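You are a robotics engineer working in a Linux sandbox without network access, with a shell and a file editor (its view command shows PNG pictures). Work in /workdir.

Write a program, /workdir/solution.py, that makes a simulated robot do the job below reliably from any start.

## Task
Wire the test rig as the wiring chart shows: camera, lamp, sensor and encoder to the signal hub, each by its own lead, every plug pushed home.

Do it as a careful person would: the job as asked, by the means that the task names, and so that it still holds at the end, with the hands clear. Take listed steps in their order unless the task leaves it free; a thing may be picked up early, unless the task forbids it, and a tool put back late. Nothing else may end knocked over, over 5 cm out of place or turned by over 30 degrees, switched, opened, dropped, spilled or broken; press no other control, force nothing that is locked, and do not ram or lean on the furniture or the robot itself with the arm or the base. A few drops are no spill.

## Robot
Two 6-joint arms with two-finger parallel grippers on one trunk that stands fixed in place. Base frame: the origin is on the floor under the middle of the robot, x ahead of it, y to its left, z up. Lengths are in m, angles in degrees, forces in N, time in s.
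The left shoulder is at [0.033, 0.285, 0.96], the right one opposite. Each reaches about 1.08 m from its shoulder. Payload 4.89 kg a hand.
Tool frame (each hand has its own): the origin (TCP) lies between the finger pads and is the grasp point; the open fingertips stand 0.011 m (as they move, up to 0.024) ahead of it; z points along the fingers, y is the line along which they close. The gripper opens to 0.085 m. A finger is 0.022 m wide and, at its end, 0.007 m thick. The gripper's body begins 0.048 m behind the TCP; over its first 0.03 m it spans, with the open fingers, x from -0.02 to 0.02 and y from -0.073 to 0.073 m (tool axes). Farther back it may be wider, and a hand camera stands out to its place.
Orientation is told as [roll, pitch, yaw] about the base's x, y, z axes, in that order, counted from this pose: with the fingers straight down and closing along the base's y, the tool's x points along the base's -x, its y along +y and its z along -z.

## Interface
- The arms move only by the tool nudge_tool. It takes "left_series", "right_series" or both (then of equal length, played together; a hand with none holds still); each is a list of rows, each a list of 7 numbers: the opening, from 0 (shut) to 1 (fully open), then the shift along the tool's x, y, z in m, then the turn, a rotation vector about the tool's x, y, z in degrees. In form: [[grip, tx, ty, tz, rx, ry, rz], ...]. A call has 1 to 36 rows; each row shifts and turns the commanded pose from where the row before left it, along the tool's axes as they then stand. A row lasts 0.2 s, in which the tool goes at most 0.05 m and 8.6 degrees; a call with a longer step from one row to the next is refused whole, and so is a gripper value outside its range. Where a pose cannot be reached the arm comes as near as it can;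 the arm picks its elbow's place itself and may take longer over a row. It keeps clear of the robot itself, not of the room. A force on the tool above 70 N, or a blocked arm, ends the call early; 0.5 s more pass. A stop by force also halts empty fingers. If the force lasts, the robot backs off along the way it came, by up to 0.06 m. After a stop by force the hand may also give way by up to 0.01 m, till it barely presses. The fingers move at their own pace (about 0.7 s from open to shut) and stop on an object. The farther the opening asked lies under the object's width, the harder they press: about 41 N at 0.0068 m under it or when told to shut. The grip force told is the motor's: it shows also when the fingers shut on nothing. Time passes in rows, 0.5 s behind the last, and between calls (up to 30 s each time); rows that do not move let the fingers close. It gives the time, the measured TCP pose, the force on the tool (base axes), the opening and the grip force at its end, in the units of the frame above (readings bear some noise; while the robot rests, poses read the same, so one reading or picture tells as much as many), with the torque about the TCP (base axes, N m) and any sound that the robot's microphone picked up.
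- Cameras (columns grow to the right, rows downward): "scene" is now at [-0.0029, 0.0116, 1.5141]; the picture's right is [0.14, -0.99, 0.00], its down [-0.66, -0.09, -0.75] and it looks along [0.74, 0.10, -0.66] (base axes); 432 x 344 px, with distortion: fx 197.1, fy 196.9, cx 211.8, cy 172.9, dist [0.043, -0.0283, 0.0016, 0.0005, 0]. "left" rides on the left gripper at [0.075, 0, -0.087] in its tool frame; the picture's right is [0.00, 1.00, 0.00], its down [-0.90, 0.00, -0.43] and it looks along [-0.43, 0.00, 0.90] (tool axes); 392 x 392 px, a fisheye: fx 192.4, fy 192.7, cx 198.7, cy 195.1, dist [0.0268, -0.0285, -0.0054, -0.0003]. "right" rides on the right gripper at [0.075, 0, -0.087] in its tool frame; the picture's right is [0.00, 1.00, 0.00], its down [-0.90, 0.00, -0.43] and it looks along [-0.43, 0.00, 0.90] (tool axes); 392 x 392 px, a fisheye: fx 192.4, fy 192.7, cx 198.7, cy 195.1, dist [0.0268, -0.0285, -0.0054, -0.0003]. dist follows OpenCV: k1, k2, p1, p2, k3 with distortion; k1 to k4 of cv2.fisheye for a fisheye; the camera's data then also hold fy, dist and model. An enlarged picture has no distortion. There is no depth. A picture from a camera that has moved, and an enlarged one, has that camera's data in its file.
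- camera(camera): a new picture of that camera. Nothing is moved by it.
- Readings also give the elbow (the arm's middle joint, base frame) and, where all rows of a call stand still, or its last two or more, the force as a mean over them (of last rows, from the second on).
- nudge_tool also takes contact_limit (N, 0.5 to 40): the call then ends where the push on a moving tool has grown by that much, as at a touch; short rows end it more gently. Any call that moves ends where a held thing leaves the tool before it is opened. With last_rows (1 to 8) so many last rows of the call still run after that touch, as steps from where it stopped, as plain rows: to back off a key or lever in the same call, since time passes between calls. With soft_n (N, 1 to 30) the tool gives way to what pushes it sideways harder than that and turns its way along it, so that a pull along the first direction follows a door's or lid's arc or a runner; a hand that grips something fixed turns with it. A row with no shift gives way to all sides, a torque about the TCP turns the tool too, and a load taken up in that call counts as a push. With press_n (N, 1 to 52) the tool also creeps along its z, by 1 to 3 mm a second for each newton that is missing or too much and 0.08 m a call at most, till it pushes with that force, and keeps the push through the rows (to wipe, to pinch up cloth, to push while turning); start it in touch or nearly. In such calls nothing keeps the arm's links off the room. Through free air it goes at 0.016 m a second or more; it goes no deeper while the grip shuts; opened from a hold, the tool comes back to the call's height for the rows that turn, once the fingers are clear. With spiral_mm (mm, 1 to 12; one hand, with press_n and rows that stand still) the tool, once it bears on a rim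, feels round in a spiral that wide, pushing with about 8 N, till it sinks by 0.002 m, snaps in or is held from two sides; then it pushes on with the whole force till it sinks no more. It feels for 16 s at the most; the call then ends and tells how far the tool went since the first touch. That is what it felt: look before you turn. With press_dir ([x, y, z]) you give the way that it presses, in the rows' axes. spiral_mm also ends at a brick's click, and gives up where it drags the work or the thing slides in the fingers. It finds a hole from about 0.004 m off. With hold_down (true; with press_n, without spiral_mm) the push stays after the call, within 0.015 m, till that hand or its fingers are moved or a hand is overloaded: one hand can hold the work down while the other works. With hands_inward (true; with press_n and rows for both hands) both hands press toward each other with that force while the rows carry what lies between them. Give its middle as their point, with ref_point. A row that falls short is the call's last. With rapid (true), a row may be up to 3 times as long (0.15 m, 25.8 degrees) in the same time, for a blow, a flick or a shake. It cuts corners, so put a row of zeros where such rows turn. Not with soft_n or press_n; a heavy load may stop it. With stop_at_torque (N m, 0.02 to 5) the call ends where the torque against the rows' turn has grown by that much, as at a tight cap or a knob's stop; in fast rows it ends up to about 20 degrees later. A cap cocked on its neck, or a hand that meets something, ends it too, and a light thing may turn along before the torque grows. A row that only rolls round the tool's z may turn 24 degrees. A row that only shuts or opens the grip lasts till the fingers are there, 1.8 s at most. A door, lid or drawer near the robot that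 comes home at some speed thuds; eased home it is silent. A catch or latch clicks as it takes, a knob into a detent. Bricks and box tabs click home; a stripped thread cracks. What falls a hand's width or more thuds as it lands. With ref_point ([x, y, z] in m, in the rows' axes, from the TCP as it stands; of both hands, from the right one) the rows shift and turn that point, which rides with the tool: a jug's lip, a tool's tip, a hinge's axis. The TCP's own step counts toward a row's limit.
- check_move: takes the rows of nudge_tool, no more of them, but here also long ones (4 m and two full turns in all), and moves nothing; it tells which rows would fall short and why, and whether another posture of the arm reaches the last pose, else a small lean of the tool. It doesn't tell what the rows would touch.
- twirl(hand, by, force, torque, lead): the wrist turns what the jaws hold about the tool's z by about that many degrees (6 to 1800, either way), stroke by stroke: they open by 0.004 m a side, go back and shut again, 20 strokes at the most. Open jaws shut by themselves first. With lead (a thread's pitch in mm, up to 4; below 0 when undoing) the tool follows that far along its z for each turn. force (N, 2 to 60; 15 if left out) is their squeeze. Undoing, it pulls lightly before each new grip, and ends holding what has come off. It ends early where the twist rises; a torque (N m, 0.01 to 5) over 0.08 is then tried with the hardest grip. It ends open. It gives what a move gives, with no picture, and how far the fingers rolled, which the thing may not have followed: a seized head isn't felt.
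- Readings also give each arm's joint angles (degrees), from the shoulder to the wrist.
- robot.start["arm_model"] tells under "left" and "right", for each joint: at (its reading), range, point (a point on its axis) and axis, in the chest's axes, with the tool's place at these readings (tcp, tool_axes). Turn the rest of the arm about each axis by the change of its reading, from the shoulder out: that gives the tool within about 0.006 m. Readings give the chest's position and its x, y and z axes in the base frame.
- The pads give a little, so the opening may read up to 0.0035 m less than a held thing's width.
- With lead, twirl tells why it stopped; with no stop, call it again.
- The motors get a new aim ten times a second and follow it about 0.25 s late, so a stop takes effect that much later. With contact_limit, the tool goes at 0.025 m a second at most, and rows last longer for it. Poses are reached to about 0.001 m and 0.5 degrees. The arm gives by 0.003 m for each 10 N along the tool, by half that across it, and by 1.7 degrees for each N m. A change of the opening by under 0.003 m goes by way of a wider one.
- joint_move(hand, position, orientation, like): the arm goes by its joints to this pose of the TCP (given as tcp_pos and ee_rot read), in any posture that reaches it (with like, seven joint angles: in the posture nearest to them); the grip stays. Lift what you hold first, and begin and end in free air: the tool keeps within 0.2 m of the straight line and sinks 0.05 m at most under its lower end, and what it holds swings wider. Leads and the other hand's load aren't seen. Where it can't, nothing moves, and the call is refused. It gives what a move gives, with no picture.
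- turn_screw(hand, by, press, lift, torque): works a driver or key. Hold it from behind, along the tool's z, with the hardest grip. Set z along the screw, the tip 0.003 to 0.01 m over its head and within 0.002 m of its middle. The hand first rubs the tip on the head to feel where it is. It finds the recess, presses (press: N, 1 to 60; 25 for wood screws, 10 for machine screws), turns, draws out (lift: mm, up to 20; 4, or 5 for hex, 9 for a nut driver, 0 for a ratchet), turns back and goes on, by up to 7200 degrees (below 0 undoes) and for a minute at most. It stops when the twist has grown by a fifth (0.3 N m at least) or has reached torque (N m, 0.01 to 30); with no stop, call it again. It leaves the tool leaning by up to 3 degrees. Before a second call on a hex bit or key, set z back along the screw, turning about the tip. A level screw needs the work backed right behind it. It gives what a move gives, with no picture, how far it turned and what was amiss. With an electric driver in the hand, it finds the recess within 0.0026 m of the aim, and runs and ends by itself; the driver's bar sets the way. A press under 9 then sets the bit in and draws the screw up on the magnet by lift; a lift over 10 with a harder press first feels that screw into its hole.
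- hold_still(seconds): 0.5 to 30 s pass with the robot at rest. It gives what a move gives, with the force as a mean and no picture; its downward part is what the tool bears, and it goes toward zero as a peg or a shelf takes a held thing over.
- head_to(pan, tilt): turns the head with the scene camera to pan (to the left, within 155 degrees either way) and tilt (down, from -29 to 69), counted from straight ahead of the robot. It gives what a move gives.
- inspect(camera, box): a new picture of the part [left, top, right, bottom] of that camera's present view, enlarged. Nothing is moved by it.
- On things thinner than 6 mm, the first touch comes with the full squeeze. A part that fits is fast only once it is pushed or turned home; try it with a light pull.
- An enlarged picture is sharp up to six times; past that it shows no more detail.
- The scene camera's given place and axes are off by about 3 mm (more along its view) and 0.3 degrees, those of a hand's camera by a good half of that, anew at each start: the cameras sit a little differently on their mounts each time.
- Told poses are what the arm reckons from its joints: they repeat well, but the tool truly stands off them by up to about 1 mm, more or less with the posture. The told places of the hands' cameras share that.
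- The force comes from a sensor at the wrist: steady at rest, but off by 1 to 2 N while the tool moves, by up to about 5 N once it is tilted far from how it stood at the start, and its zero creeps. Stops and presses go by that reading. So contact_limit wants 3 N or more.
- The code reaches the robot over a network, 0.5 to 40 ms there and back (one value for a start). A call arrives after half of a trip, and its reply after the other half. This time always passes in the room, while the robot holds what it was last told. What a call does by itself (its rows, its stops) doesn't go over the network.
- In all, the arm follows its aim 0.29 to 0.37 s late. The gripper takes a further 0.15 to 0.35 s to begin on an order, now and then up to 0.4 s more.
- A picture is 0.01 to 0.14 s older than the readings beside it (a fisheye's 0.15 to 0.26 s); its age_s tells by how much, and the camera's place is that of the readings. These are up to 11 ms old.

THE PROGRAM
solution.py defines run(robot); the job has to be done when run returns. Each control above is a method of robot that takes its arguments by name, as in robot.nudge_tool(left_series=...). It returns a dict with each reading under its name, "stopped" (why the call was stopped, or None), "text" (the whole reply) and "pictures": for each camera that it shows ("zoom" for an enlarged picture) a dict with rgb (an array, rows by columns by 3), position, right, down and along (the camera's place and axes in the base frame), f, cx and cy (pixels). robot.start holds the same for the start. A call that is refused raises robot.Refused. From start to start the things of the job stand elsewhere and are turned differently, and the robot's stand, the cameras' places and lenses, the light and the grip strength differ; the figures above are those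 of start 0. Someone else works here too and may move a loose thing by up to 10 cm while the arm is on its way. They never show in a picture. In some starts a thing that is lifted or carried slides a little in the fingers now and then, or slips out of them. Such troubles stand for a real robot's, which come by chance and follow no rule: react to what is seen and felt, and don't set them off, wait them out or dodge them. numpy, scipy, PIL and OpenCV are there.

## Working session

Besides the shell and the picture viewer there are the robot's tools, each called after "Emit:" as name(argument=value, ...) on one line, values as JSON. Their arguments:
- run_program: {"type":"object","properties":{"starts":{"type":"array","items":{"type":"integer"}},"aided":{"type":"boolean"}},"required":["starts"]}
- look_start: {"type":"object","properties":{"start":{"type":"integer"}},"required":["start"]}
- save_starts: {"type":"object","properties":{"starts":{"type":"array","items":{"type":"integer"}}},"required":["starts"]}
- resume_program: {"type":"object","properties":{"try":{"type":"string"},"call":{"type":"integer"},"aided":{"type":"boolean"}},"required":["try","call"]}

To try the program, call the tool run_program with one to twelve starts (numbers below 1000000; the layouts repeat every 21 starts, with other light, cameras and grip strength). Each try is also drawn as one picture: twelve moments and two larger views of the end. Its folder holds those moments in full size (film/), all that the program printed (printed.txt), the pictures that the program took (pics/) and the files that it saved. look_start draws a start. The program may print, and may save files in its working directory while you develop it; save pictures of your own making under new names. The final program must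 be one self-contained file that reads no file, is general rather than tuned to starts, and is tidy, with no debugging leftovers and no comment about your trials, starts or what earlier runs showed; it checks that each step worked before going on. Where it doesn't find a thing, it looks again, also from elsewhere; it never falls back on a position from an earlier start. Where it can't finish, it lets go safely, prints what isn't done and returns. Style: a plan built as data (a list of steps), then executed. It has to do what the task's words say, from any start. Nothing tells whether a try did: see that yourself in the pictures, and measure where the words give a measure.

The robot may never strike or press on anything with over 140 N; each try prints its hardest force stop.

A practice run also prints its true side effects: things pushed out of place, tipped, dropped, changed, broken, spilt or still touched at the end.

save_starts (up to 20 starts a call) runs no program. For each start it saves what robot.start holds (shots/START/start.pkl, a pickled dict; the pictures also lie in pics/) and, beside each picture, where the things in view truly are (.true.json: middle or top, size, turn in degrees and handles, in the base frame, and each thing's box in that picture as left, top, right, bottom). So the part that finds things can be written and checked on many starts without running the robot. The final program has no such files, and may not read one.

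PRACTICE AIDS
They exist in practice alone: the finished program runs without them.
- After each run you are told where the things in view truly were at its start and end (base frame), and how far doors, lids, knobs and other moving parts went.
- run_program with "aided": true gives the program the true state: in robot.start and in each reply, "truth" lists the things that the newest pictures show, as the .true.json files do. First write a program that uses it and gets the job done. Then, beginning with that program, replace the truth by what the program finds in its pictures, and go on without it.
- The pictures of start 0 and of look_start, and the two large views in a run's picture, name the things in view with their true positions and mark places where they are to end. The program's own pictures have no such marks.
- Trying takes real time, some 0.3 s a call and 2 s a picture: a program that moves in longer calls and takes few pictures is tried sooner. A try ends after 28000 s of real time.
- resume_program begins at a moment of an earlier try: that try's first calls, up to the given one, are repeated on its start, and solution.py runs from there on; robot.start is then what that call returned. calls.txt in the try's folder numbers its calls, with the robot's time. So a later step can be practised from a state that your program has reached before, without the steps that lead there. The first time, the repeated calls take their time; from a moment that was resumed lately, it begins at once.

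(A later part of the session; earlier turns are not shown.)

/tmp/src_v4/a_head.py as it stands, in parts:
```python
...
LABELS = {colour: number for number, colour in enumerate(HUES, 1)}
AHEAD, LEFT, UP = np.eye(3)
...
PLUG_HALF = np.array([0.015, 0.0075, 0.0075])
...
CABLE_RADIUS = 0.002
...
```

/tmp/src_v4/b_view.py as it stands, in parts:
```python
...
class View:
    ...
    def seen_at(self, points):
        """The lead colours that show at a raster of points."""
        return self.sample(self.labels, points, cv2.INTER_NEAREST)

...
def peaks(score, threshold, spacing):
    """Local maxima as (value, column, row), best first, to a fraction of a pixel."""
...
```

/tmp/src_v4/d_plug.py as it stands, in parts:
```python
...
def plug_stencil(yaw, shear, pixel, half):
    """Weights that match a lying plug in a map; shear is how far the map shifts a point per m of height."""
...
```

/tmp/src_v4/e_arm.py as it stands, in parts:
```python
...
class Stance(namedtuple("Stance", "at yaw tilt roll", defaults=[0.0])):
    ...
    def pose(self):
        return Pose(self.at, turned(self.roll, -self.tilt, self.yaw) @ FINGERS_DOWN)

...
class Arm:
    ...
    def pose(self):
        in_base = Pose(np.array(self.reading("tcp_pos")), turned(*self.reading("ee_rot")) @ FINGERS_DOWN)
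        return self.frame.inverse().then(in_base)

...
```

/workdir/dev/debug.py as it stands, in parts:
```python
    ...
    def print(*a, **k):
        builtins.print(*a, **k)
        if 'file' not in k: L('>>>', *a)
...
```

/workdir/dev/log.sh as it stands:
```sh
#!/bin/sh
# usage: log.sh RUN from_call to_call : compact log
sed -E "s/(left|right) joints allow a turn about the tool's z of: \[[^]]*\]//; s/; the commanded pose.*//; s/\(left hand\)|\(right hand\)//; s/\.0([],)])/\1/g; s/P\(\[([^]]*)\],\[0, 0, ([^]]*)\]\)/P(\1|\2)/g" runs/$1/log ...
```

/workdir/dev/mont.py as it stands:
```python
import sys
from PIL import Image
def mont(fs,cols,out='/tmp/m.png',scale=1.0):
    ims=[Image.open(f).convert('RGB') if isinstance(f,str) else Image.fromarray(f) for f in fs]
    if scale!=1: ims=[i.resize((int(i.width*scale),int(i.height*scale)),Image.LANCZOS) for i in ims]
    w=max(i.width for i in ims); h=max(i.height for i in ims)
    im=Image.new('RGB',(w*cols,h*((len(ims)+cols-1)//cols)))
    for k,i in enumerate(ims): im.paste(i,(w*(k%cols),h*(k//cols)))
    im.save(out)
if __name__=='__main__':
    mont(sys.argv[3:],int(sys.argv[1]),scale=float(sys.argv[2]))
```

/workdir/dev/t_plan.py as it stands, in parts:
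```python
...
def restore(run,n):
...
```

```bash
cd /workdir && cat src/d_plug.py src/e_arm.py
```

```text
# ---------------------------------------------------------------- plugs and leads

EDGE_SHADE = 0.0001  # by this much a plug's colour ends short of its true outline
PLUG_TOP = patch((-0.012, 0.012), (-0.005, 0.005), PLUG_HALF[2])


def plug_distance(points):
    """Signed distance from points in a plug's frame to its body and sleeve."""
    body = box_distance(np.abs(points) - (PLUG_HALF - PLUG_EDGE_RADIUS)) - PLUG_EDGE_RADIUS
    x = points[..., 0]
    side = np.hypot(points[..., 1], points[..., 2]) - np.interp(x, [SLEEVE_END, -PLUG_HALF[0]], SLEEVE_RADII)
    return np.minimum(body, np.maximum(side, np.maximum(SLEEVE_END - x, x)))


def passing(view, rays, plug):
    """How far each line of sight passes outside a plug (below 0: through it), and where, in its frame."""
    origin, rays = plug.local(view.pose.at), rays @ plug.axes
    depths = -(rays @ origin)[:, None] + np.arange(-0.029, 0.0205, 0.001)
    points = origin + depths[..., None] * rays[:, None]
    gaps = plug_distance(points)
    return gaps.min(1) + EDGE_SHADE, points[np.arange(len(rays)), gaps.argmin(1)]


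def outline(view, colour):
    """Points on the sharp parts of a colour's rim, each moved to where the colour falls off most steeply."""
    mask = (view.labels == LABELS[colour]).astype(np.uint8)
    rims = cv2.findContours(mask, cv2.RETR_LIST, cv2.CHAIN_APPROX_NONE)[0]
    rims = [rim[:, 0] for rim in rims if len(rim) > 12]
    if not rims:
        return np.zeros((0, 2))
    points = np.concatenate(rims)
    smooth = cv2.GaussianBlur(mask.astype(np.float32), (0, 0), 1.5)
    outward = -np.stack(np.gradient(smooth)[::-1], -1)[points[:, 1], points[:, 0]]
    outward = unit(outward + 1e-9)
    steps = np.arange(-4, 4.1, 0.5)
    probes = (points[:, None] + steps[:, None] * outward[:, None]).astype(np.float32)
    chroma = cv2.remap(view.chroma, probes[..., 0], probes[..., 1], cv2.INTER_LINEAR)
    inside, outside = chroma[:, :6].mean(1), chroma[:, -6:].mean(1)
    fall = np.maximum(-np.diff(chroma), 0)
    fall = np.maximum(fall - 0.5 * fall.max(1, keepdims=True), 0) + 1e-9
    points = points + outward * (fall @ (steps[1:] - 0.25) / fall.sum(1))[:, None]
    sharp = inside - outside > np.maximum(10, 0.3 * inside)
    return points[sharp & (np.minimum(points, view.size - 1 - points).min(1) > 3)]


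Fit = namedtuple("Fit", "pose filled covered matched")


def fit_plug(view, colour, guesses, slack, gripped=False):
    """Fits a plug's shape to its outline in a picture, beginning from each of the guesses; the first is favoured.

    slack tells how far the plug may differ from a guess: three shifts and three turns, in its
    own frame. The result tells which share of its top shows the colour, which share shows
    another lead, and how many m of outline agree with it. The sides of a gripped plug lie
    in the shade of the pads and are left out.
    """
    rim = view.rays(outline(view, colour))
    rim = rim[np.linalg.norm(np.cross(guesses[0].at - view.pose.at, rim), axis=1) < 0.05]
    pixel = distance(guesses[0].at, view.pose.at) / view.focal[0]
    noise = max(0.5 * pixel, 0.00012)

    def varied(guess, change):
        change = change * slack
        return guess.then(Pose(change[:3], turned(*change[3:])))

    def near(plug, width):
        off, where = passing(view, rim, plug)
        usable = where[:, 0] > SLEEVE_END + 0.001
        if gripped:
            usable &= (np.abs(where[:, 1]) < 0.006) | (where[:, 0] < -PLUG_HALF[0])
        return rim[usable & (np.abs(off) < width)]

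    def misfit(change, guess, rays, width):
        off = passing(view, rays, varied(guess, change))[0]
        return np.concatenate([off / np.hypot(width, off) * 7.5 / np.sqrt(len(rays)), change])

    fits = []
    for guess in guesses:
        change = np.zeros(6)
        for width in 1.5 * noise + np.array([0.003, 0.001, 0.0]):
            rays = near(varied(guess, change), 3 * width)
            if len(rays) >= 20:
                change = least_squares(misfit, change, args=(guess, rays[::len(rays) // 110 + 1], width),
                                       max_nfev=12, ftol=1e-3).x
        pose = varied(guess, change)
        shown = view.seen_at(pose.world(PLUG_TOP))
        filled = (shown == LABELS[colour]).mean()
        fits.append(Fit(pose, filled, (shown > 0).mean() - filled, pixel * len(near(pose, 2.5 * noise))))
    return max(fits, key=lambda fit: fit.matched * (fit.filled + fit.covered) * (1.4 if fit is fits[0] else 1.0))


def fit_cable(view, colour, guess):
    """The pose of a lying cable near a guess (x along it), or None."""
    lines = []
    for turn in range(-30, 31, 3):
        pose = guess.then(Pose(np.zeros(3), turned(yaw=turn)))
        shown = view.seen_at(pose.world(patch((-0.012, 0.012), (-0.014, 0.014), 0.0))) == LABELS[colour]
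        profile = np.convolve(shown.mean(1), [-0.1, -0.1, 0.0, 0.3, 0.4, 0.3, 0.0, -0.1, -0.1], "same")
        lines += [(value - 0.005 * abs(row - 14), turn, 0.001 * (row - 14)) for row, value in enumerate(profile)]
    value, turn, shift = max(lines)
    return guess.then(Pose(shift * level(turn + 90), turned(yaw=turn))) if value > 0.65 else None


def plug_stencil(yaw, shear, pixel, half):
    """Weights that match a lying plug in a map; shear is how far the map shifts a point per m of height."""
    axes = turned(yaw=yaw)

    def shape(xs, radii, height):
        corners = np.array([[x, side * r, top * r * height] for x, r in zip(xs, radii)
                            for side in (-1, 1) for top in (-1, 1)]) @ axes.T
        flat = (corners[:, :2] + corners[:, 2:] * shear) / pixel + half
        mask = np.zeros((2 * half + 1,) * 2, np.uint8)
        cv2.fillConvexPoly(mask, cv2.convexHull(np.round(flat * 16).astype(np.int32)), 1, shift=4)
        return mask > 0

    body = shape((-0.0143, 0.0143), (0.0068, 0.0068), 0.9)
    sleeve = shape((SLEEVE_END, -0.015), (0.0035, 0.005), 0.4) & ~body
    cable = shape((-0.045, SLEEVE_END), (0.005, 0.003), 1.0)
    around = shape((-0.021, 0.027), (0.0105, 0.0105), 1.0) & ~(body | sleeve | cable)
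    return ((body + 2.0 * sleeve) / (body.sum() + 2.0 * sleeve.sum()) - 0.8 * around / around.sum()).astype(np.float32)


class Bench:
    """What lies on the bench, from pictures taken at one place.

    For each link, plugged tells the plug's pose for each socket that holds one, and loose
    lists the poses of its other plugs. Maps have columns along x and rows along y.
    """

    RASTER = patch((-0.36, 0.04), (-0.47, 0.47), CABLE_RADIUS)

    def __init__(self, views, rig, links):
        self.views = views
        self.map = self.seen_at(self.RASTER)
        self.front = self.front_edge()
        self.plugged, self.loose = {}, {}
        for link in links:
            ends = {socket: self.plug_at(link.colour, rig.seat(socket)) for socket in (link.port, link.device)}
            self.plugged[link] = {socket: plug for socket, plug in ends.items() if plug}
            self.loose[link] = self.loose_plugs(link.colour, list(self.plugged[link].values()))

    def seen_at(self, points):
        return mosaic(self.views, "labels", points, cv2.INTER_NEAREST)

    def lookup(self, image, points):
        """The values of a map at points."""
        cells = np.round(1000 * (np.asarray(points) - self.RASTER[0, 0])).astype(int)
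        return image[np.clip(cells[..., 1], 0, image.shape[0] - 1), np.clip(cells[..., 0], 0, image.shape[1] - 1)]

    def front_edge(self):
        """The x at which the bench's top ends."""
        points = patch((-0.36, -0.1), (-0.25, 0.25), 0.0)
        profile = np.median(mosaic(self.views, "grey", points), 0)
        drops = np.flatnonzero(profile[:-6] < 0.87 * profile[6:])
        return points[0, drops[-1] if len(drops) else 0, 0]

    def room(self, ignored=None):
        """A map of how far each spot is from the leads, but for the one of the ignored colour."""
        taken = (self.map > 0) & (self.map != LABELS.get(ignored)) & (self.RASTER[..., 0] > self.front)
        return 0.001 * cv2.distanceTransform((~taken).astype(np.uint8), cv2.DIST_L2, 5)

    def view_of(self, point):
        return max(self.views, key=lambda view: view.margin(point))

    def clutter(self, colour, plug):
        """What shows round a lying plug without being part of it: a label and a point in its frame to each square mm."""
        view, points = self.view_of(plug.at), patch((-0.015, 0.015), (-0.022, 0.022), 0.0)
        labels = view.seen_at(plug.world(points))
        points, labels = points[labels > 0], labels[labels > 0]
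        outside = passing(view, unit(plug.world(points) - view.pose.at), plug)[0] > 0.003
        foreign = outside | (labels != LABELS[colour])
        return labels[foreign], points[foreign]

    def plug_at(self, colour, seat):
        """The pose of a plug that sits in a socket, home or not, or None."""
        view = self.view_of(seat.at)
        if (view.seen_at(seat.world(PLUG_TOP - 0.004 * AHEAD)) == LABELS[colour]).mean() < 0.25:
            return None
        fit = fit_plug(view, colour, [seat], [0.005, 0.001, 0.0002, 1, 1, 2])
        x, y, _ = seat.local(fit.pose.at)
        inside = x > -PIN_LENGTH - 0.001 and abs(y) < 0.004 and abs(fit.pose.yaw) < 12
        return fit.pose if inside and fit.filled > 0.4 and fit.filled + fit.covered > 0.7 else None

    def loose_plugs(self, colour, plugged):
        """The poses of a colour's plugs that lie on the bench, the clearest first."""
        if len(plugged) == 2:
            return []
        raster = self.RASTER + (PLUG_HALF[2] - CABLE_RADIUS) * UP
        shown = self.seen_at(raster) * (raster[..., 0] > self.front - 0.02)
        own = (shown == LABELS[colour]).astype(np.float32)
        evidence = np.pad(own + 0.5 * ((shown > 0) - own), 60)
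        eye = self.views[0].pose.at
        found = []
        for _, column, row in peaks(cv2.GaussianBlur(own, (0, 0), 5), 0.5, 9)[:8]:
            column, row = int(round(column)), int(round(row))
            spot = raster[row, column]
            shear = (spot - eye)[:2] / (eye - spot)[2]
            window = evidence[row + 8:row + 113, column + 8:column + 113]
            options = []
            for yaw in range(-180, 180, 8):
                score = cv2.matchTemplate(window, plug_stencil(yaw, shear, 0.001, 38), cv2.TM_CCORR)
                _, value, _, (u, v) = cv2.minMaxLoc(score)
                options.append((value, yaw, u - 14, v - 14))
            value, yaw, u, v = max(options)
            found.append((value, Pose(spot + 0.001 * np.array([u, v, 0]), turned(yaw=yaw))))
        known = [self.views[0].onto(plug.at, raster[0, 0], UP) for plug in plugged]
        plugs = []
        for value, plug in sorted(found, key=lambda item: -item[0]):
            if value > 0.55 and self.front < plug.at[0] < 0 and all(distance(plug.at, at) > 0.014 for at in known):
                plugs.append(plug)
                known.append(plug.at)
        return plugs[:2 - len(plugged)]

    def trace(self, colour, plug, others):
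        """Follows the cable from a plug until it ends or meets one of the others: poses 5 mm apart."""
        own = self.map == LABELS[colour]
        strength = cv2.GaussianBlur(np.where(own, 1.0, 0.4 * (self.map > 0)).astype(np.float32), (0, 0), 1.5)
        point, *ends = [self.views[0].onto(end.world(SLEEVE_END * AHEAD), CABLE_RADIUS * UP, UP)
                        for end in (plug, *others)]
        yaw, turns, course = plug.yaw + 180, np.arange(-40, 41, 4), []
        while len(course) < CABLE_LENGTH / 0.005 + 8 and all(distance(point, end) > 0.008 for end in ends):
            ways = np.array([level(yaw + turn) for turn in turns])
            scores = self.lookup(strength, point + ways[:, None] * np.arange(0.002, 0.015, 0.001)[:, None]).mean(1)
            best = int(np.argmax(scores - 0.002 * np.abs(turns)))
            if scores[best] < 0.2:
                break
            yaw += turns[best]
            point = point + 0.005 * ways[best]
            course.append(Pose(point, turned(yaw=yaw)))
        return course


# ---------------------------------------------------------------- the robot

FINGERS_DOWN = np.diag([-1.0, 1.0, -1.0])
FULL_OPENING = 0.085
FINGER_LENGTH = 0.0235
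FINGER_HALF_WIDTH = 0.011
FINGER_THICKNESS = 0.007
SPARE_REACH = 0.018
MOST_ROWS = 36
SWING_ROWS = 5


class Stance(namedtuple("Stance", "at yaw tilt roll", defaults=[0.0])):
    """A place of the TCP. The fingers point toward the heading yaw by tilt, and to the left of it by roll."""

    @property
    def pose(self):
        return Pose(self.at, turned(self.roll, -self.tilt, self.yaw) @ FINGERS_DOWN)

    @property
    def tip_height(self):
        """The height of the lowest corner of the fingertips."""
        return self.at[2] - np.abs(self.pose.axes[2]) @ [FINGER_HALF_WIDTH, FINGER_THICKNESS, FINGER_LENGTH]

    def shifted(self, by):
        return self._replace(at=self.at + by)

    def lifted_to(self, tip_height):
        return self.shifted((tip_height - self.tip_height) * UP)


def gripper_hull(opening):
    """Points on the outside of a gripper that is nearly shut, in its tool frame."""
    depths = [-0.25, -0.10, -0.09, -0.07, -0.02, -0.012, FINGER_LENGTH]
    widths = [0.04, 0.037, 0.02, 0.019, 0.013, 0.011, FINGER_HALF_WIDTH]
    spans = np.array([0.025, 0.025, 0.045, 0.052, 0.03, 0.013, FINGER_THICKNESS]) + opening / 2
    points = []
    for z in np.concatenate([np.arange(FINGER_LENGTH, -0.03, -0.005), np.arange(-0.03, -0.25, -0.02)]):
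        x, y = np.interp(z, depths, widths), np.interp(z, depths, spans)
        points += product((-x, 0.0, x), (-y, -opening / 2, opening / 2, y), [z])
    points += product((-0.055, 0.095), (-0.02, 0.02), (-0.08, -0.12))
    return np.array(points)


def block_clearance(points):
    """How far points stay from the blocks that the arms keep out of."""
    points = np.asarray(points)[:, None]
    return box_distance(np.maximum(KEEP_OUT[:, 0] - points, points - KEEP_OUT[:, 1])).min()


def finger_line(view, tool):
    """How far the line between the open fingers shows beside its told place, along the tool's y."""
    pixel = 0.0002
    points = grid(np.array([FINGER_HALF_WIDTH, -140 * pixel, 0.012]), pixel * LEFT, pixel * UP, 281, 45)
    edges = np.gradient(cv2.GaussianBlur(view.sample(view.grey, tool.world(points)), (0, 0), 1.5).mean(0))
    symmetry = -np.convolve(edges, edges)[280 - 60:280 + 61]
    return (np.argmax(symmetry) - 60) * pixel / 2


class Body:
    """The robot's controls, with its newest readings."""

    def __init__(self, robot):
        self.robot = robot
        self.readings = dict(robot.start)

    def call(self, control, **arguments):
        try:
            reply = getattr(self.robot, control)(**arguments)
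        except self.robot.Refused as refusal:
            raise Setback(f"{control} was refused: {refusal}") from refusal
        self.readings.update(reply)
        return reply

    def enlarged(self, camera, box):
        return self.call("inspect", camera=camera, box=box)["pictures"]["zoom"]


class Head:
    def __init__(self, body):
        self.body = body
        self.wide = View(body.readings["pictures"]["scene"])

    def turn_to(self, point):
        sight = point - self.wide.pose.at
        self.body.call("head_to", pan=heading(sight), tilt=float(np.degrees(np.arcsin(-unit(sight)[2]))))
        self.body.call("hold_still", seconds=0.5)
        self.wide = View(self.body.call("camera", camera="scene")["pictures"]["scene"])

    def pictures(self, frame, points, radius):
        return [self.body.enlarged("scene", self.wide.box_round(frame.world(point), radius)) for point in points]


class Arm:
    """One arm.

    frame is the rig's pose as its own camera sees it, floor the height at which it feels the
    bench, and camera_error how far that camera's told place is off along the tool's y.
    """

    def __init__(self, body, name):
        self.body, self.name, self.side = body, name, HANDS[name]
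        self.frame = BASE
        self.floor = 0.0
        self.camera_error = 0.0
        self.opening = FULL_OPENING
        self.wide = View(body.readings["pictures"][name], self.pose)
        model = body.readings["arm_model"][name]
        joints, axes, tcp = np.array(model["point"]), np.array(model["axis"]), np.array(model["tcp"])
        self.shoulder = joints[0] + body.readings["chest position"]
        self.wrist_step = abs((joints[6] - joints[5]) @ axes[5])
        self.hand_length = abs((tcp - joints[5]) @ axes[6])
        self.wrist_offset = (joints[6] - joints[0]) @ axes[1]
        self.length = sum(np.linalg.norm(np.cross(joints[a] - joints[b], axes[1])) for a, b in ((1, 3), (3, 4)))

    def reading(self, name):
        return self.body.readings[f"{self.name}_{name}"]

    @property
    def pose(self):
        in_base = Pose(np.array(self.reading("tcp_pos")), turned(*self.reading("ee_rot")) @ FINGERS_DOWN)
        return self.frame.inverse().then(in_base)

    @property
    def stance(self):
        pose = self.pose
        roll, pitch, yaw = Rotation.from_matrix(pose.axes @ FINGERS_DOWN).as_euler("xyz", degrees=True)
        return Stance(pose.at, self.unwound(yaw), -pitch, roll)

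    def unwound(self, yaw):
        """A heading, counted so that the way to any other stays within the wrist's range."""
        return wrap(yaw + 20 * self.side) - 20 * self.side

    def reach_left(self, stance):
        """By how many m the arm could stretch farther than to a stance; below 0 if it is no place for the arm."""
        pose, shoulder = stance.pose, self.frame.local(self.shoulder)
        wrist = pose.at - self.hand_length * pose.axes[:, 2] - shoulder
        swing = heading(wrist) - np.degrees(np.arcsin(np.clip(self.wrist_offset / np.hypot(*wrist[:2]), -1, 1)))
        sideways = level(swing + 90)
        forearm_end = wrist - self.wrist_offset * sideways - self.wrist_step * unit(np.cross(pose.axes[:, 2], sideways))
        if abs(self.unwound(stance.yaw) - swing) > 160 or block_clearance([shoulder + forearm_end]) < 0.06:
            return -1.0
        return self.length - np.linalg.norm(forearm_end)

    def reaching(self, tips, yaw):
        """The most upright stance that has the fingertips at a point, or None. It leans outward to gain reach."""
        outward = level(heading(tips - self.frame.local(self.shoulder)) - yaw)
        for lean in range(0, 41, 10):
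            stance = Stance(tips, yaw, *(lean * outward[:2]))
            stance = stance.shifted(-FINGER_LENGTH * stance.pose.axes[:, 2])
            if self.reach_left(stance) > SPARE_REACH:
                return stance
        return None

    def nudge(self, rows, **options):
        grip = self.opening / FULL_OPENING
        return self.body.call("nudge_tool", **{f"{self.name}_series": [[grip, *map(float, row)] for row in rows]},
                              **options)

    def course(self, stances, pace):
        """Steps from the measured stance through the given ones, at most pace long: place and angles of each."""
        steps = [np.hstack(self.stance)]
        for stance in stances:
            goal = np.hstack(stance._replace(yaw=self.unwound(stance.yaw)))
            count = max(distance(goal[:3], steps[-1][:3]) / pace, distance(goal[3:], steps[-1][3:]) / 6.5, 1)
            steps += list(np.linspace(steps[-1], goal, int(np.ceil(count)) + 1)[1:])
        return np.array(steps)

    @staticmethod
    def rows_along(course):
        poses = [Stance(step[:3], *step[3:]).pose for step in course]
        moves = [before.inverse().then(after) for before, after in zip(poses, poses[1:])]
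        return [[*move.at, *Rotation.from_matrix(move.axes).as_rotvec(degrees=True)] for move in moves]

    def move(self, *stances, pace=0.045, settle=False, gently=False):
        """Goes through free air.

        settle waits at the end, so that a picture shows the hand at rest. gently spreads each change
        of speed over one swing of a hanging lead, which then keeps still.
        """
        spread = SWING_ROWS if gently else 1
        length = MOST_ROWS - spread - 1
        for way in (stances, stances[-1:]):
            course = self.course(way, pace)
            for first in range(0, len(course) - 1, length):
                part = np.pad(course[first:first + length + 1], ((spread - 1,) * 2, (0, 0)), "edge")
                rows = self.rows_along(sliding_window_view(part, spread, axis=0).mean(-1))
                stopped = self.nudge(rows + [np.zeros(6)] * 2 * settle)["stopped"]
                if stopped:
                    raise Setback(f"the {self.name} arm was {stopped}")
            if distance(self.pose.at, stances[-1].at) < 0.006:
                return
        if distance(self.pose.at, stances[-1].at) > 0.015:
            raise Setback(f"the {self.name} arm fell short")

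    def feel(self, *stances, limit=5.0, pace=0.005):
        """Goes slowly until the push on the tool has grown by the limit; gives the reply."""
        return self.nudge(self.rows_along(self.course(stances, pace))[:MOST_ROWS], contact_limit=limit)

    def grip(self, opening):
        """Opens or shuts the fingers; gives the gap at which they end."""
        self.opening = opening
        self.nudge([np.zeros(6)])
        return self.reading("finger_gap")

    def look(self, point, radius):
        box = self.wide.box_round(self.pose.local(point), radius)
        return View(self.body.enlarged(self.name, box), self.frame, -self.camera_error * self.pose.axes[:, 1])
```

```bash
cd /workdir && cat dev/debug.py dev/steps.sh dev/maps.sh dev/resume.py dev/t_plan.py; ls runs | tail -30
```

```text
# ======== development suffix
import time as _time, traceback as _tb, pickle as _pickle
_log = open('log.txt', 'w')
_J = {}
def L(*a):
    print(*a, file=_log, flush=True)
def _f(x):
    if isinstance(x, Hold): return f"Hold(c={x.cost:.2f} {x.arm.name} {_f(x.spot)} t={x.stance.tilt} hang={x.hang:.3f})"
    if isinstance(x, Stance): return f"S({np.round(1000*x.at,1).tolist()},{x.yaw:.1f},{x.tilt:.1f}{'' if abs(x.roll)<1 else ',%.0f'%x.roll})"
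    if isinstance(x, Pose): return f"P({np.round(1000*x.at,1).tolist()},{np.round(Rotation.from_matrix(x.axes).as_euler('xyz',degrees=True),1).tolist()})"
    if isinstance(x, Arm): return x.name
    if isinstance(x, Link): return x.colour
    if isinstance(x, np.ndarray): return str(np.round(1000*x,1).tolist())
    if isinstance(x, (list, tuple)): return '['+', '.join(_f(i) for i in x)+']'
    if isinstance(x, dict): return '{'+', '.join(f'{k}:{_f(v)}' for k,v in x.items())+'}'
    return str(x)
def execute(plan):
    for action, *arguments in plan:
        L(f"#{_J.get('n',0)} t={_J.get('t',0)}", action.__name__, *map(_f, arguments)) if action.__name__ not in ('park','survey','let_go','withdraw') else None
        action(*arguments)
_call = Body.call
def _logged_call(self, control, **k):
    r = _call(self, control, **k)
    _J['n'] = _J.get('n', 0) + 1; _J['t'] = r.get('clock', _J.get('t'))
    if control == 'inspect': _J['pics'] = _J.get('pics', [])[-2:] + [r['pictures']['zoom']]
    if 'truth' in r: _J['truth'] = r['truth']
    if control == 'nudge_tool':
        h = 'left' if 'left_series' in k else 'right'
        heard = [l for l in r['text'].split('\n') if l.startswith(('heard', 'the '))]
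        arm = [a for a in _J['job'].arms if a.name == h][0]
        heard += [l for l in r['text'].split('\n') if ':' not in l[:28] and l not in heard and l != r['stopped'] and 'joints allow' not in l]
        if heard or r['stopped'] or len(k[h+'_series']) == 1:
            L(f"      #{_J['n']} {h} {_f(arm.stance)} F{r[h+'_contact_force']} gap {r[h+'_finger_gap']}", *heard, (r['stopped'] or '').replace('the force on the tool changed by as much as was asked','LIMIT')[:70])
    return r
Body.call = _logged_call
_fit = fit_plug
def fit_plug(view, colour, guesses, slack, gripped=False):
    r = _fit(view, colour, guesses, slack, gripped)
    if view.size[0] == view.size[1]:
        L(f"      #{_J['n']} fit {_f(r.pose)} d={_f(guesses[0].inverse().then(r.pose))} fill {r.filled:.2f} cov {r.covered:.2f} m {r.matched:.3f}")
        arm = min(_J['job'].arms, key=lambda a: distance(a.pose.at, view.pose.at))
        _pickle.dump(dict(picture=_J['pics'][-1], n=_J['n'], colour=colour, guesses=[tuple(g) for g in guesses], slack=slack, gripped=gripped, fit=tuple(r.pose), frame=tuple(arm.frame), camera=tuple(view.pose), tool=tuple(arm.pose), arm=arm.name, truth=_J.get('truth')), open(f"fit{_J['n']:03d}.pkl", 'wb'))
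    return r
_spot = spot_ring
def spot_ring(view, expected, reach, radius):
    r = _spot(view, expected, reach, radius)
    if radius < 0.01: L('      ring', None if r is None else _f(r - expected))
    return r
_stock = Bench.__init__
def _logged_stock(b, views, rig, links):
    _stock(b, views, rig, links)
    self = _J['job']
    L(f"#{_J['n']} stock front {b.front:.3f}")
    for l in self.links:
        L('      ', l.colour, 'in', {k: round(1000*float(self.rig.seat(k).local(p.at)[0]),1) for k,p in b.plugged[l].items()}, 'loose', [(round(1000*p.at[0]), round(1000*p.at[1]), round(p.yaw)) for p in b.loose[l]])
    if _J.get('truth'):
        T = _J['truth']; T = T['things'] if isinstance(T, dict) else T
        P = [self.arms[0].frame.local(t['centre']) for t in T if 'plug' in t['name']]
        out = {k: round(1000*(p[0]+0.015),1) for k, s in enumerate(rig.sockets) for p in P if abs(p[1]-s[1]) < 0.006 and abs(p[2]-0.03) < 0.005 and -0.03 < p[0] < -0.0165}
        if out: L('       truly out', out)
    img = np.stack([cv2.remap(np.ascontiguousarray(v.rgb), *[v.project(b.RASTER).astype(np.float32)[..., i] for i in (0, 1)], cv2.INTER_LINEAR) for v in views])
    best = np.argmax([v.margin(b.RASTER) for v in views], 0)
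    img = np.take_along_axis(img, best[None, ..., None], 0)[0].copy()
    px = lambda p: tuple(int(c) for c in ((p - b.RASTER[0, 0]) * 1000)[:2])
    for l in self.links:
        for p in b.loose[l]: cv2.arrowedLine(img, px(p.at), px(p.at + 0.035 * p.ahead), (255, 255, 255), 1)
    cv2.imwrite(f"map{_J['n']:03d}.png", np.ascontiguousarray(img.transpose(1, 0, 2)[::-1, ::-1, ::-1])[:330])
    _pickle.dump(dict(pictures=_J['pics'], frame=tuple(self.rig.frame), sockets=self.rig.sockets, arms={a.name: (tuple(a.frame), a.floor, a.camera_error) for a in self.arms}, failures=list(self.failures), clear=[l.colour for l in self.lifts.elements()]), open(f"stock{_J['n']:03d}.pkl", 'wb'))
Bench.__init__ = _logged_stock
_plans = Job.plans
def _logged_plans(self, link):
    for o in _plans(self, link):
        L(f"      option {o[0]:.2f} {o[1].arm.name}", [x[0].__name__ for x in o[2]][-1]); yield o
Job.plans = _logged_plans
_init = Job.__init__
def _logged_init(self, robot):
    _J['job'] = self; _pickle.dump({k: v for k, v in robot.start.items()}, open('start.pkl', 'wb')); _init(self, robot)
Job.__init__ = _logged_init
_run = run
def run(robot):
    import builtins
    global print
    def print(*a, **k):
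        builtins.print(*a, **k)
        if 'file' not in k: L('>>>', *a)
    try:
        _run(robot)
    except Exception:
        L(_tb.format_exc()); raise
    j = _J['job']
    L('frames', _f(j.rig.frame), [(_f(a.frame), round(1000*a.floor, 1), round(1000*a.camera_error, 1)) for a in j.arms], 'end', _J['t'], _J['n'])
_hooked = Job.has_lead_on_fingers
def _logged_hooked(arm):
    r = _hooked(arm)
    if r: L(f"      #{_J['n']} HOOKED {arm.name}")
    return r
Job.has_lead_on_fingers = staticmethod(_logged_hooked)
#!/bin/sh
# usage: steps.sh RUN [from] [to] : one line per action
dev/log.sh $1 $2 $3 | grep -E "grip_plug|grip_cable|plug_in (left|right)|lay_plug (left|right)|lay_cable (left|right) \[|seat_plug (left|right)|>>>|HOOK|pop|thud|survey_by|truly" | sed -E 's/ t=[0-9.]+//; s/lay_cable (left|right) \[(S\([^)]*\)).*/lay \2/; s/Hold\(c=([0-9.]+) (left|right)/(c=\1/; s/\.[0-9]([],|])/\1/g; s/ +#([0-9]+) (left|right) S.*heard:/#\1 heard/' | tr '\n' ';' | sed -E 's/;(#[0-9]+ (grip|survey))/\n\1/g'; echo
#!/bin/sh
python3 /workdir/dev/mont.py ${2:-3} ${3:-0.55} /workdir/runs/$1/map*.png
ls /workdir/runs/$1/map*.png | sed 's/.*map//;s/.png//' | tr '\n' ' '


# ======== resume harness
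def restored(robot, run, n):
    D = '/workdir/runs/' + run
    now = dict(robot.start)
    class Proxy:
        start = _pickle.load(open(D + '/start.pkl', 'rb'))
        def __getattr__(self, k): return getattr(robot, k)
    job = Job(Proxy()); _J['n'] = n
    job.body.readings.update(now)
    d = _pickle.load(open(f'{D}/stock{n:03d}.pkl', 'rb'))
    rig = job.rig = Rig.__new__(Rig); rig.frame = Pose(*d['frame']); rig.sockets = d['sockets']; rig.ports = [2,3,4,5]; rig.devices = [0,1,6,7]
    job.links = [Link('blue',0,2), Link('yellow',1,4), Link('green',6,3), Link('red',7,5)]
    for a in job.arms:
        a.frame = Pose(*d['arms'][a.name][0]); a.floor = d['arms'][a.name][1]
        if len(d['arms'][a.name]) > 2: a.camera_error = d['arms'][a.name][2]
        a.opening = PLUG_OPENING
    job.failures = d['failures']; job.lifts = Counter(l for c in d['clear'] for l in job.links if l.colour == c)
    _J['pics'] = d['pictures']
    job.bench = Bench([View(p, rig.frame) for p in d['pictures']], rig, job.links)
    job.head.wide = View(job.body.call("camera", camera="scene")["pictures"]["scene"])
    return job
def snap(job, name, arm=None, radius=0.12, point=None):
    a = View(job.head.pictures(job.rig.frame, [arm.pose.at if point is None else np.array(point)], radius)[0]).rgb
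    if arm is not None and point is None:
        b = arm.look(arm.pose.at, 0.06).rgb
        a = np.hstack([a, cv2.resize(b, (a.shape[0],) * 2)])
    cv2.imwrite(f'snap_{name}.png', a[..., ::-1])
"""usage: t_plan.py RUN N colour : replans from a saved survey"""
import sys,glob,time,json,pickle,os; sys.path.insert(0,'/workdir/dev')
from cam import load; from mont import mont
os.chdir('/tmp')
exec(open('/workdir/solution.py').read())
class R:
    class Refused(Exception): pass
def restore(run,n):
    D='/workdir/runs/'+run
    r=R(); r.start=pickle.load(open(D+'/start.pkl','rb')); job=Job(r); _J['n']=n
    d=pickle.load(open(f'{D}/stock{n:03d}.pkl','rb'))
    if 'pictures' not in d:
        ins=[int(l.split()[0]) for l in open(D+'/calls.txt') if 'inspect' in l]; k=ins.index(n)
        d['pictures']=[load(f) for f in sorted(glob.glob(D+'/pics/*_zoom.png'))[k-2:k+1]]
    _J['pics']=d['pictures']
    rig=job.rig=Rig.__new__(Rig); rig.frame=Pose(*d['frame']); rig.sockets=d['sockets']; rig.ports=[2,3,4,5]; rig.devices=[0,1,6,7]
    job.links=[Link('blue',0,2),Link('yellow',1,4),Link('green',6,3),Link('red',7,5)]
    for a in job.arms: a.frame=Pose(*d['arms'][a.name][0]); a.floor=d['arms'][a.name][1]
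    job.failures=d['failures']; job.lifts=Counter(l for c in d['clear'] for l in job.links if l.colour==c)
    job.bench=Bench([View(p,rig.frame) for p in d['pictures']],rig,job.links)
    return job
if __name__=='__main__':
  A=sys.argv[1:]
  for run,n,c in zip(A[::3],A[1::3],A[2::3]):
    job=restore(run,int(n)); l=[l for l in job.links if l.colour==c][0]
    print(run,n,c,_f(job.bench.loose[l]),list(job.bench.plugged[l]))
    t=time.time()
    for cost,hold,plan in job.plans(l):
        print('  ',round(cost,2),_f(hold),*[(_f([x[-1][0],x[-1][-1]]) if isinstance(x[-1],list) else _f(x[-1])) for x in plan if x[0].__name__ in('plug_in','lay_plug','lay_cable')],round(time.time()-t,1))
009_start17
009_start3
010_start0
010_start1
010_start14
010_start2
010_start3
010_start4
011_start0
011_start12
011_start3
011_start5
011_start6
011_start7
012_start3
013_start3
014_start3
015_start3
016_start3
017_start3
018_start10
018_start11
018_start13
018_start15
018_start16
018_start18
018_start19
018_start3
018_start8
018_start9
```

```bash
cd /workdir && dev/steps.sh 018_start15; dev/maps.sh 018_start15 3 0.55
```

```text
#28 grip_plug left blue P(-116, -20, 7|60) 20;#34 plug_in left blue 2
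#45 grip_plug left blue P(-164, 83, 7|60) 20;#51 plug_in left blue 0
#62 grip_plug left yellow P(-117, -108, 7|84) 20;#68 plug_in left yellow 1
#79 grip_plug left yellow P(-32, -102, 7|-44) 20;#85 plug_in left yellow 4
#96 grip_cable left green (c=2.03 P(-104, 263, 2|-76) t=0 hang=0.305);#103 lay S([-133, -7, 363],87,-0);       truly out {0: np.float64(-2.2)}
#114 grip_plug right green P(-109, -195, 7|76) 20;#120 plug_in right green 6;       truly out {0: np.float64(-2.2)}
#131 grip_cable right green (c=0.15 P(-79, -281, 2|-60.5) t=0 hang=0.000);>>> setback: the green cable is not where it was seen;       truly out {0: np.float64(-2.2)}
#141 grip_cable right green (c=2.13 P(-79, -281, 2|-60.4) t=0 hang=0.000);>>> setback: the green cable is not where it was seen;       truly out {0: np.float64(-2.2)}
#151 grip_cable right green (c=4.15 P(-79, -281, 2|-60.4) t=0 hang=0.000);>>> setback: the green cable is not where it was seen;       truly out {0: np.float64(-2.2)}
#161 grip_cable right green (c=6.13 P(-79, -281, 2|-60.4) t=0 hang=0.000);>>> setback: the green cable is not where it was seen;       truly out {0: np.float64(-2.2)}
#171 grip_cable right green (c=5.24 P(-69, -299, 2|-74.5) t=0 hang=0.000);>>> setback: the green cable is not where it was seen;       truly out {0: np.float64(-2.2)}
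#181 grip_cable right green (c=0.05 P(-149, -263, 2|-48.4) t=0 hang=0.000);#187 heard pop ;#188 lay S([-78, -169, 238],-48,0);       truly out {0: np.float64(-2.2)}
#199 grip_plug right green P(-90, -166, 7|108) 20;#205 plug_in right green 6;       truly out {0: np.float64(-2.2)}
#216 grip_cable left red (c=0.12 P(-83, 332, 2|-48) t=0 hang=0.240);#223 lay S([-109, -353, 293],-9,30,-26);       truly out {0: np.float64(-2.2)}
#234 grip_plug right red P(-60, -259, 7|-52) 20;#240 plug_in right red 5;       truly out {0: np.float64(-2.2)}
#251 grip_plug right red P(-123, -286, 7|-76) 20;#257 plug_in right red 7;       truly out {0: np.float64(-2.2)}
#268 grip_cable left green (c=0.37 P(-103, -52, 2|60) t=0 hang=0.050);#275 lay S([-79, 60, 108],-1,0);       truly out {0: np.float64(-2.2)}
#286 grip_cable left green (c=1.28 P(-181, 1, 2|-76) t=0 hang=0.110);#293 lay S([-34, 45, 168],-158,-0);       truly out {0: np.float64(-2.2)}
#304 grip_cable left green (c=0.12 P(-228, -146, 2|18.7) t=0 hang=0.000);#311 lay S([-73, -164, 189],18,5,-8);       truly out {0: np.float64(-2.2)}
#322 grip_plug right green P(-16, -170, 30|0) 20;#327 seat_plug right 6;       truly out {0: np.float64(-2.2)}
#336 grip_cable left green (c=0.02 P(-231, -180, 2|14.7) t=0 hang=0.000);#343 lay S([-72, -168, 189],14,5,-8);       truly out {0: np.float64(-2.2)}
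#354 grip_cable left green (c=0.00 P(-230, -185, 2|2.8) t=0 hang=0.000);#361 lay S([-72, -168, 189],2,7,-7);       truly out {0: np.float64(-2.2)}
#372 grip_cable left green (c=0.01 P(-230, -191, 2|9.1) t=0 hang=0.000);#380 lay S([-72, -168, 189],9,6,-7);       truly out {0: np.float64(-2.2)}
#391 grip_cable left green (c=0.01 P(-229, -200, 2|7.2) t=0 hang=0.000);#399 lay S([-72, -168, 189],7,6,-7);      #406 HOOKED left;       truly out {0: np.float64(-2.2)};>>> not done: the green lead;
012 045 062 079 096 114 131 141 151 161 171 181 199 216 234 251 268 286 304 322 336 354 372 391 415 
```

View /tmp/m.png

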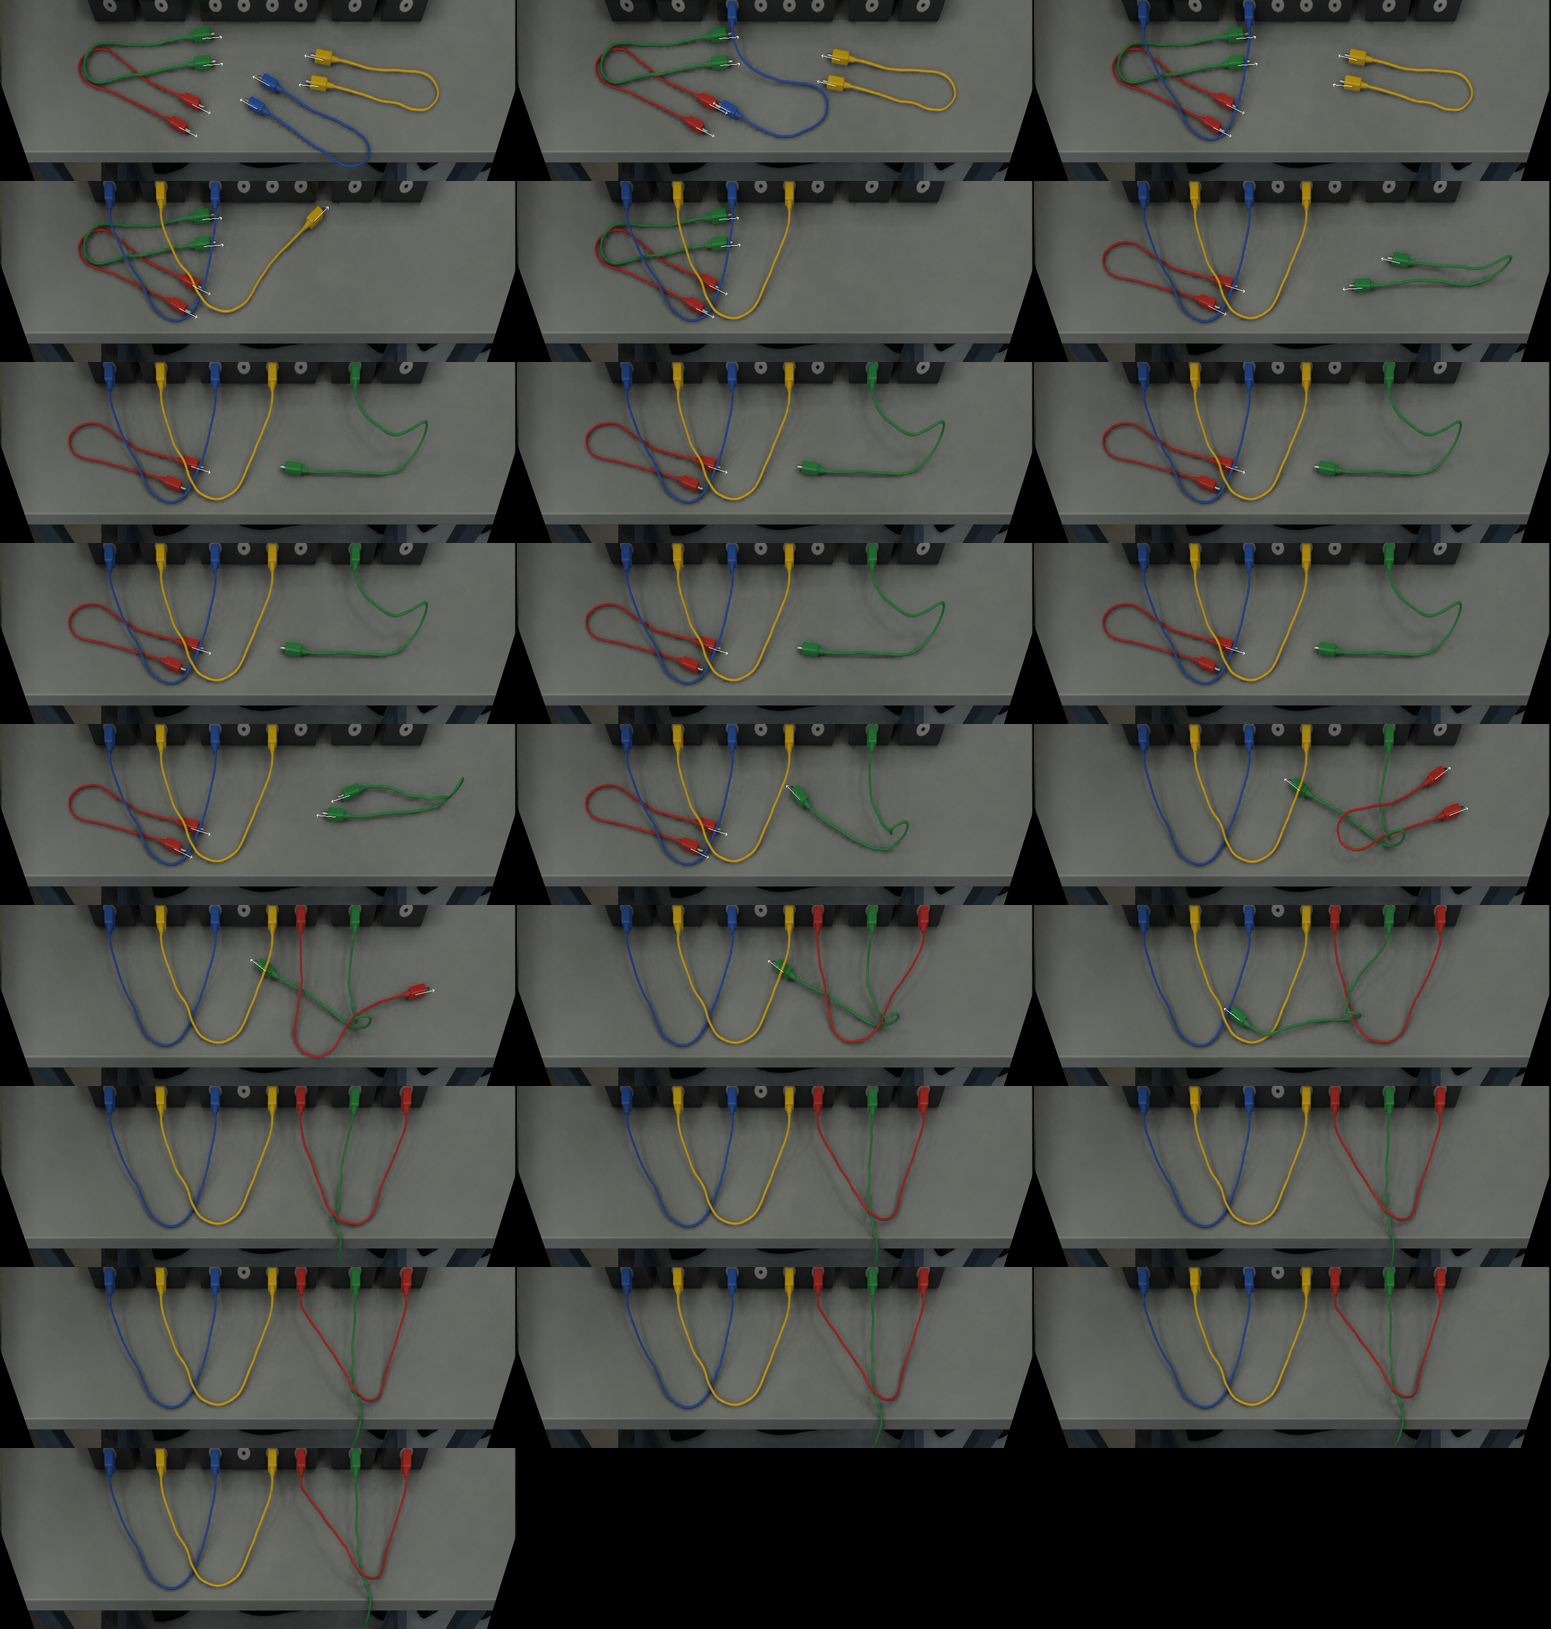

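```bash
cd /workdir && cat > /tmp/t1.py <<'E'
import sys; sys.argv=['x']
exec(open('/workdir/dev/t_plan.py').read().split("if __name__")[0])
job=restore('018_start15',131); b=job.bench
colour='green'
raster = b.RASTER + (PLUG_HALF[2] - CABLE_RADIUS) * UP
shown = b.seen_at(raster) * (raster[..., 0] > b.front - 0.02)
own = (shown == LABELS[colour]).astype(np.float32)
evidence = np.pad(own + 0.5 * ((shown > 0) - own), 60)
eye = b.views[0].pose.at
for v, column, row in peaks(cv2.GaussianBlur(own, (0, 0), 5), 0.5, 9)[:8]:
    column, row = int(round(column)), int(round(row))
    spot = raster[row, column]
    shear = (spot - eye)[:2] / (eye - spot)[2]
    window = evidence[row + 8:row + 113, column + 8:column + 113]
    options = []
    for yaw in range(-180, 180, 8):
        score = cv2.matchTemplate(window, plug_stencil(yaw, shear, 0.001, 38), cv2.TM_CCORR)
        _, value, _, (u, vv) = cv2.minMaxLoc(score)
        options.append((value, yaw, u - 14, vv - 14))
    print(v, spot, max(options))
cv2.imwrite('/tmp/own.png', (own*255).astype(np.uint8).T[::-1,::-1])
print(b.plugged, b.loose)
cv2.imwrite('/tmp/v.png', np.hstack([cv2.resize(v.rgb[...,::-1],(600,600)) for v in b.views]))
E
python3 /tmp/t1.py; dev/log.sh 018_start15 128 135
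```

```text
0.9870970845222473 [-0.159  -0.064   0.0075] (0.926233172416687, 84, 0, 1)
0.9303795099258423 [ 0.01   -0.175   0.0075] (0.9025972485542297, 4, 1, 1)
{Link(colour='blue', device=0, port=2): {2: Pose(at=array([-0.01484387,  0.07535784,  0.02999645]), axes=array([[ 0.99992315, -0.00956987,  0.0078817 ],
       [ 0.00960895,  0.99994165, -0.00493531],
       [-0.00783401,  0.00501067,  0.99995676]])), 0: Pose(at=array([-0.01491446,  0.26022492,  0.02999969]), axes=array([[ 0.99993639, -0.00633414,  0.00933283],
       [ 0.00625573,  0.99994509,  0.00840707],
       [-0.00938557, -0.00834815,  0.99992111]]))}, Link(colour='yellow', device=1, port=4): {4: Pose(at=array([-0.01494544, -0.02504097,  0.02999943]), axes=array([[ 9.99990789e-01,  1.08004176e-04,  4.29078686e-03],
       [-1.07672971e-04,  9.99999991e-01, -7.74206519e-05],
       [-4.29079518e-03,  7.69579369e-05,  9.99990792e-01]])), 1: Pose(at=array([-0.01467537,  0.1703754 ,  0.02999899]), axes=array([[ 0.99985282, -0.01459425,  0.00901935],
       [ 0.01461235,  0.99989134, -0.00194458],
       [-0.00898999,  0.00207609,  0.99995743]]))}, Link(colour='green', device=6, port=3): {6: Pose(at=array([-0.01450417, -0.17019208,  0.02999647]), axes=array([[ 0.99990353,  0.00901905,  0.01056393],
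       [-0.00904685,  0.99995573,  0.00258717],
       [-0.01054013, -0.00268249,  0.99994085]]))}, Link(colour='red', device=7, port=5): {}} {Link(colour='blue', device=0, port=2): [], Link(colour='yellow', device=1, port=4): [], Link(colour='green', device=6, port=3): [], Link(colour='red', device=7, port=5): [Pose(at=array([-0.15  ,  0.122 ,  0.0075]), axes=array([[-0.30901699,  0.95105652,  0.        ],
       [-0.95105652, -0.30901699, -0.        ],
       [-0.        ,  0.        ,  1.        ]]))]}
#131 stock front -0.158
       green in {6: 0.5} loose []
       red in {} loose [(-150, 122, -108)]
       truly out {0: np.float64(-2.2)}
      option 8.22 right lay_cable
#131 t=223.1 grip_cable right green Hold(c=0.15 right P(-79.5, -281.7, 2|-60.5) t=0 hang=0.000)
>>> setback: the green cable is not where it was seen
```

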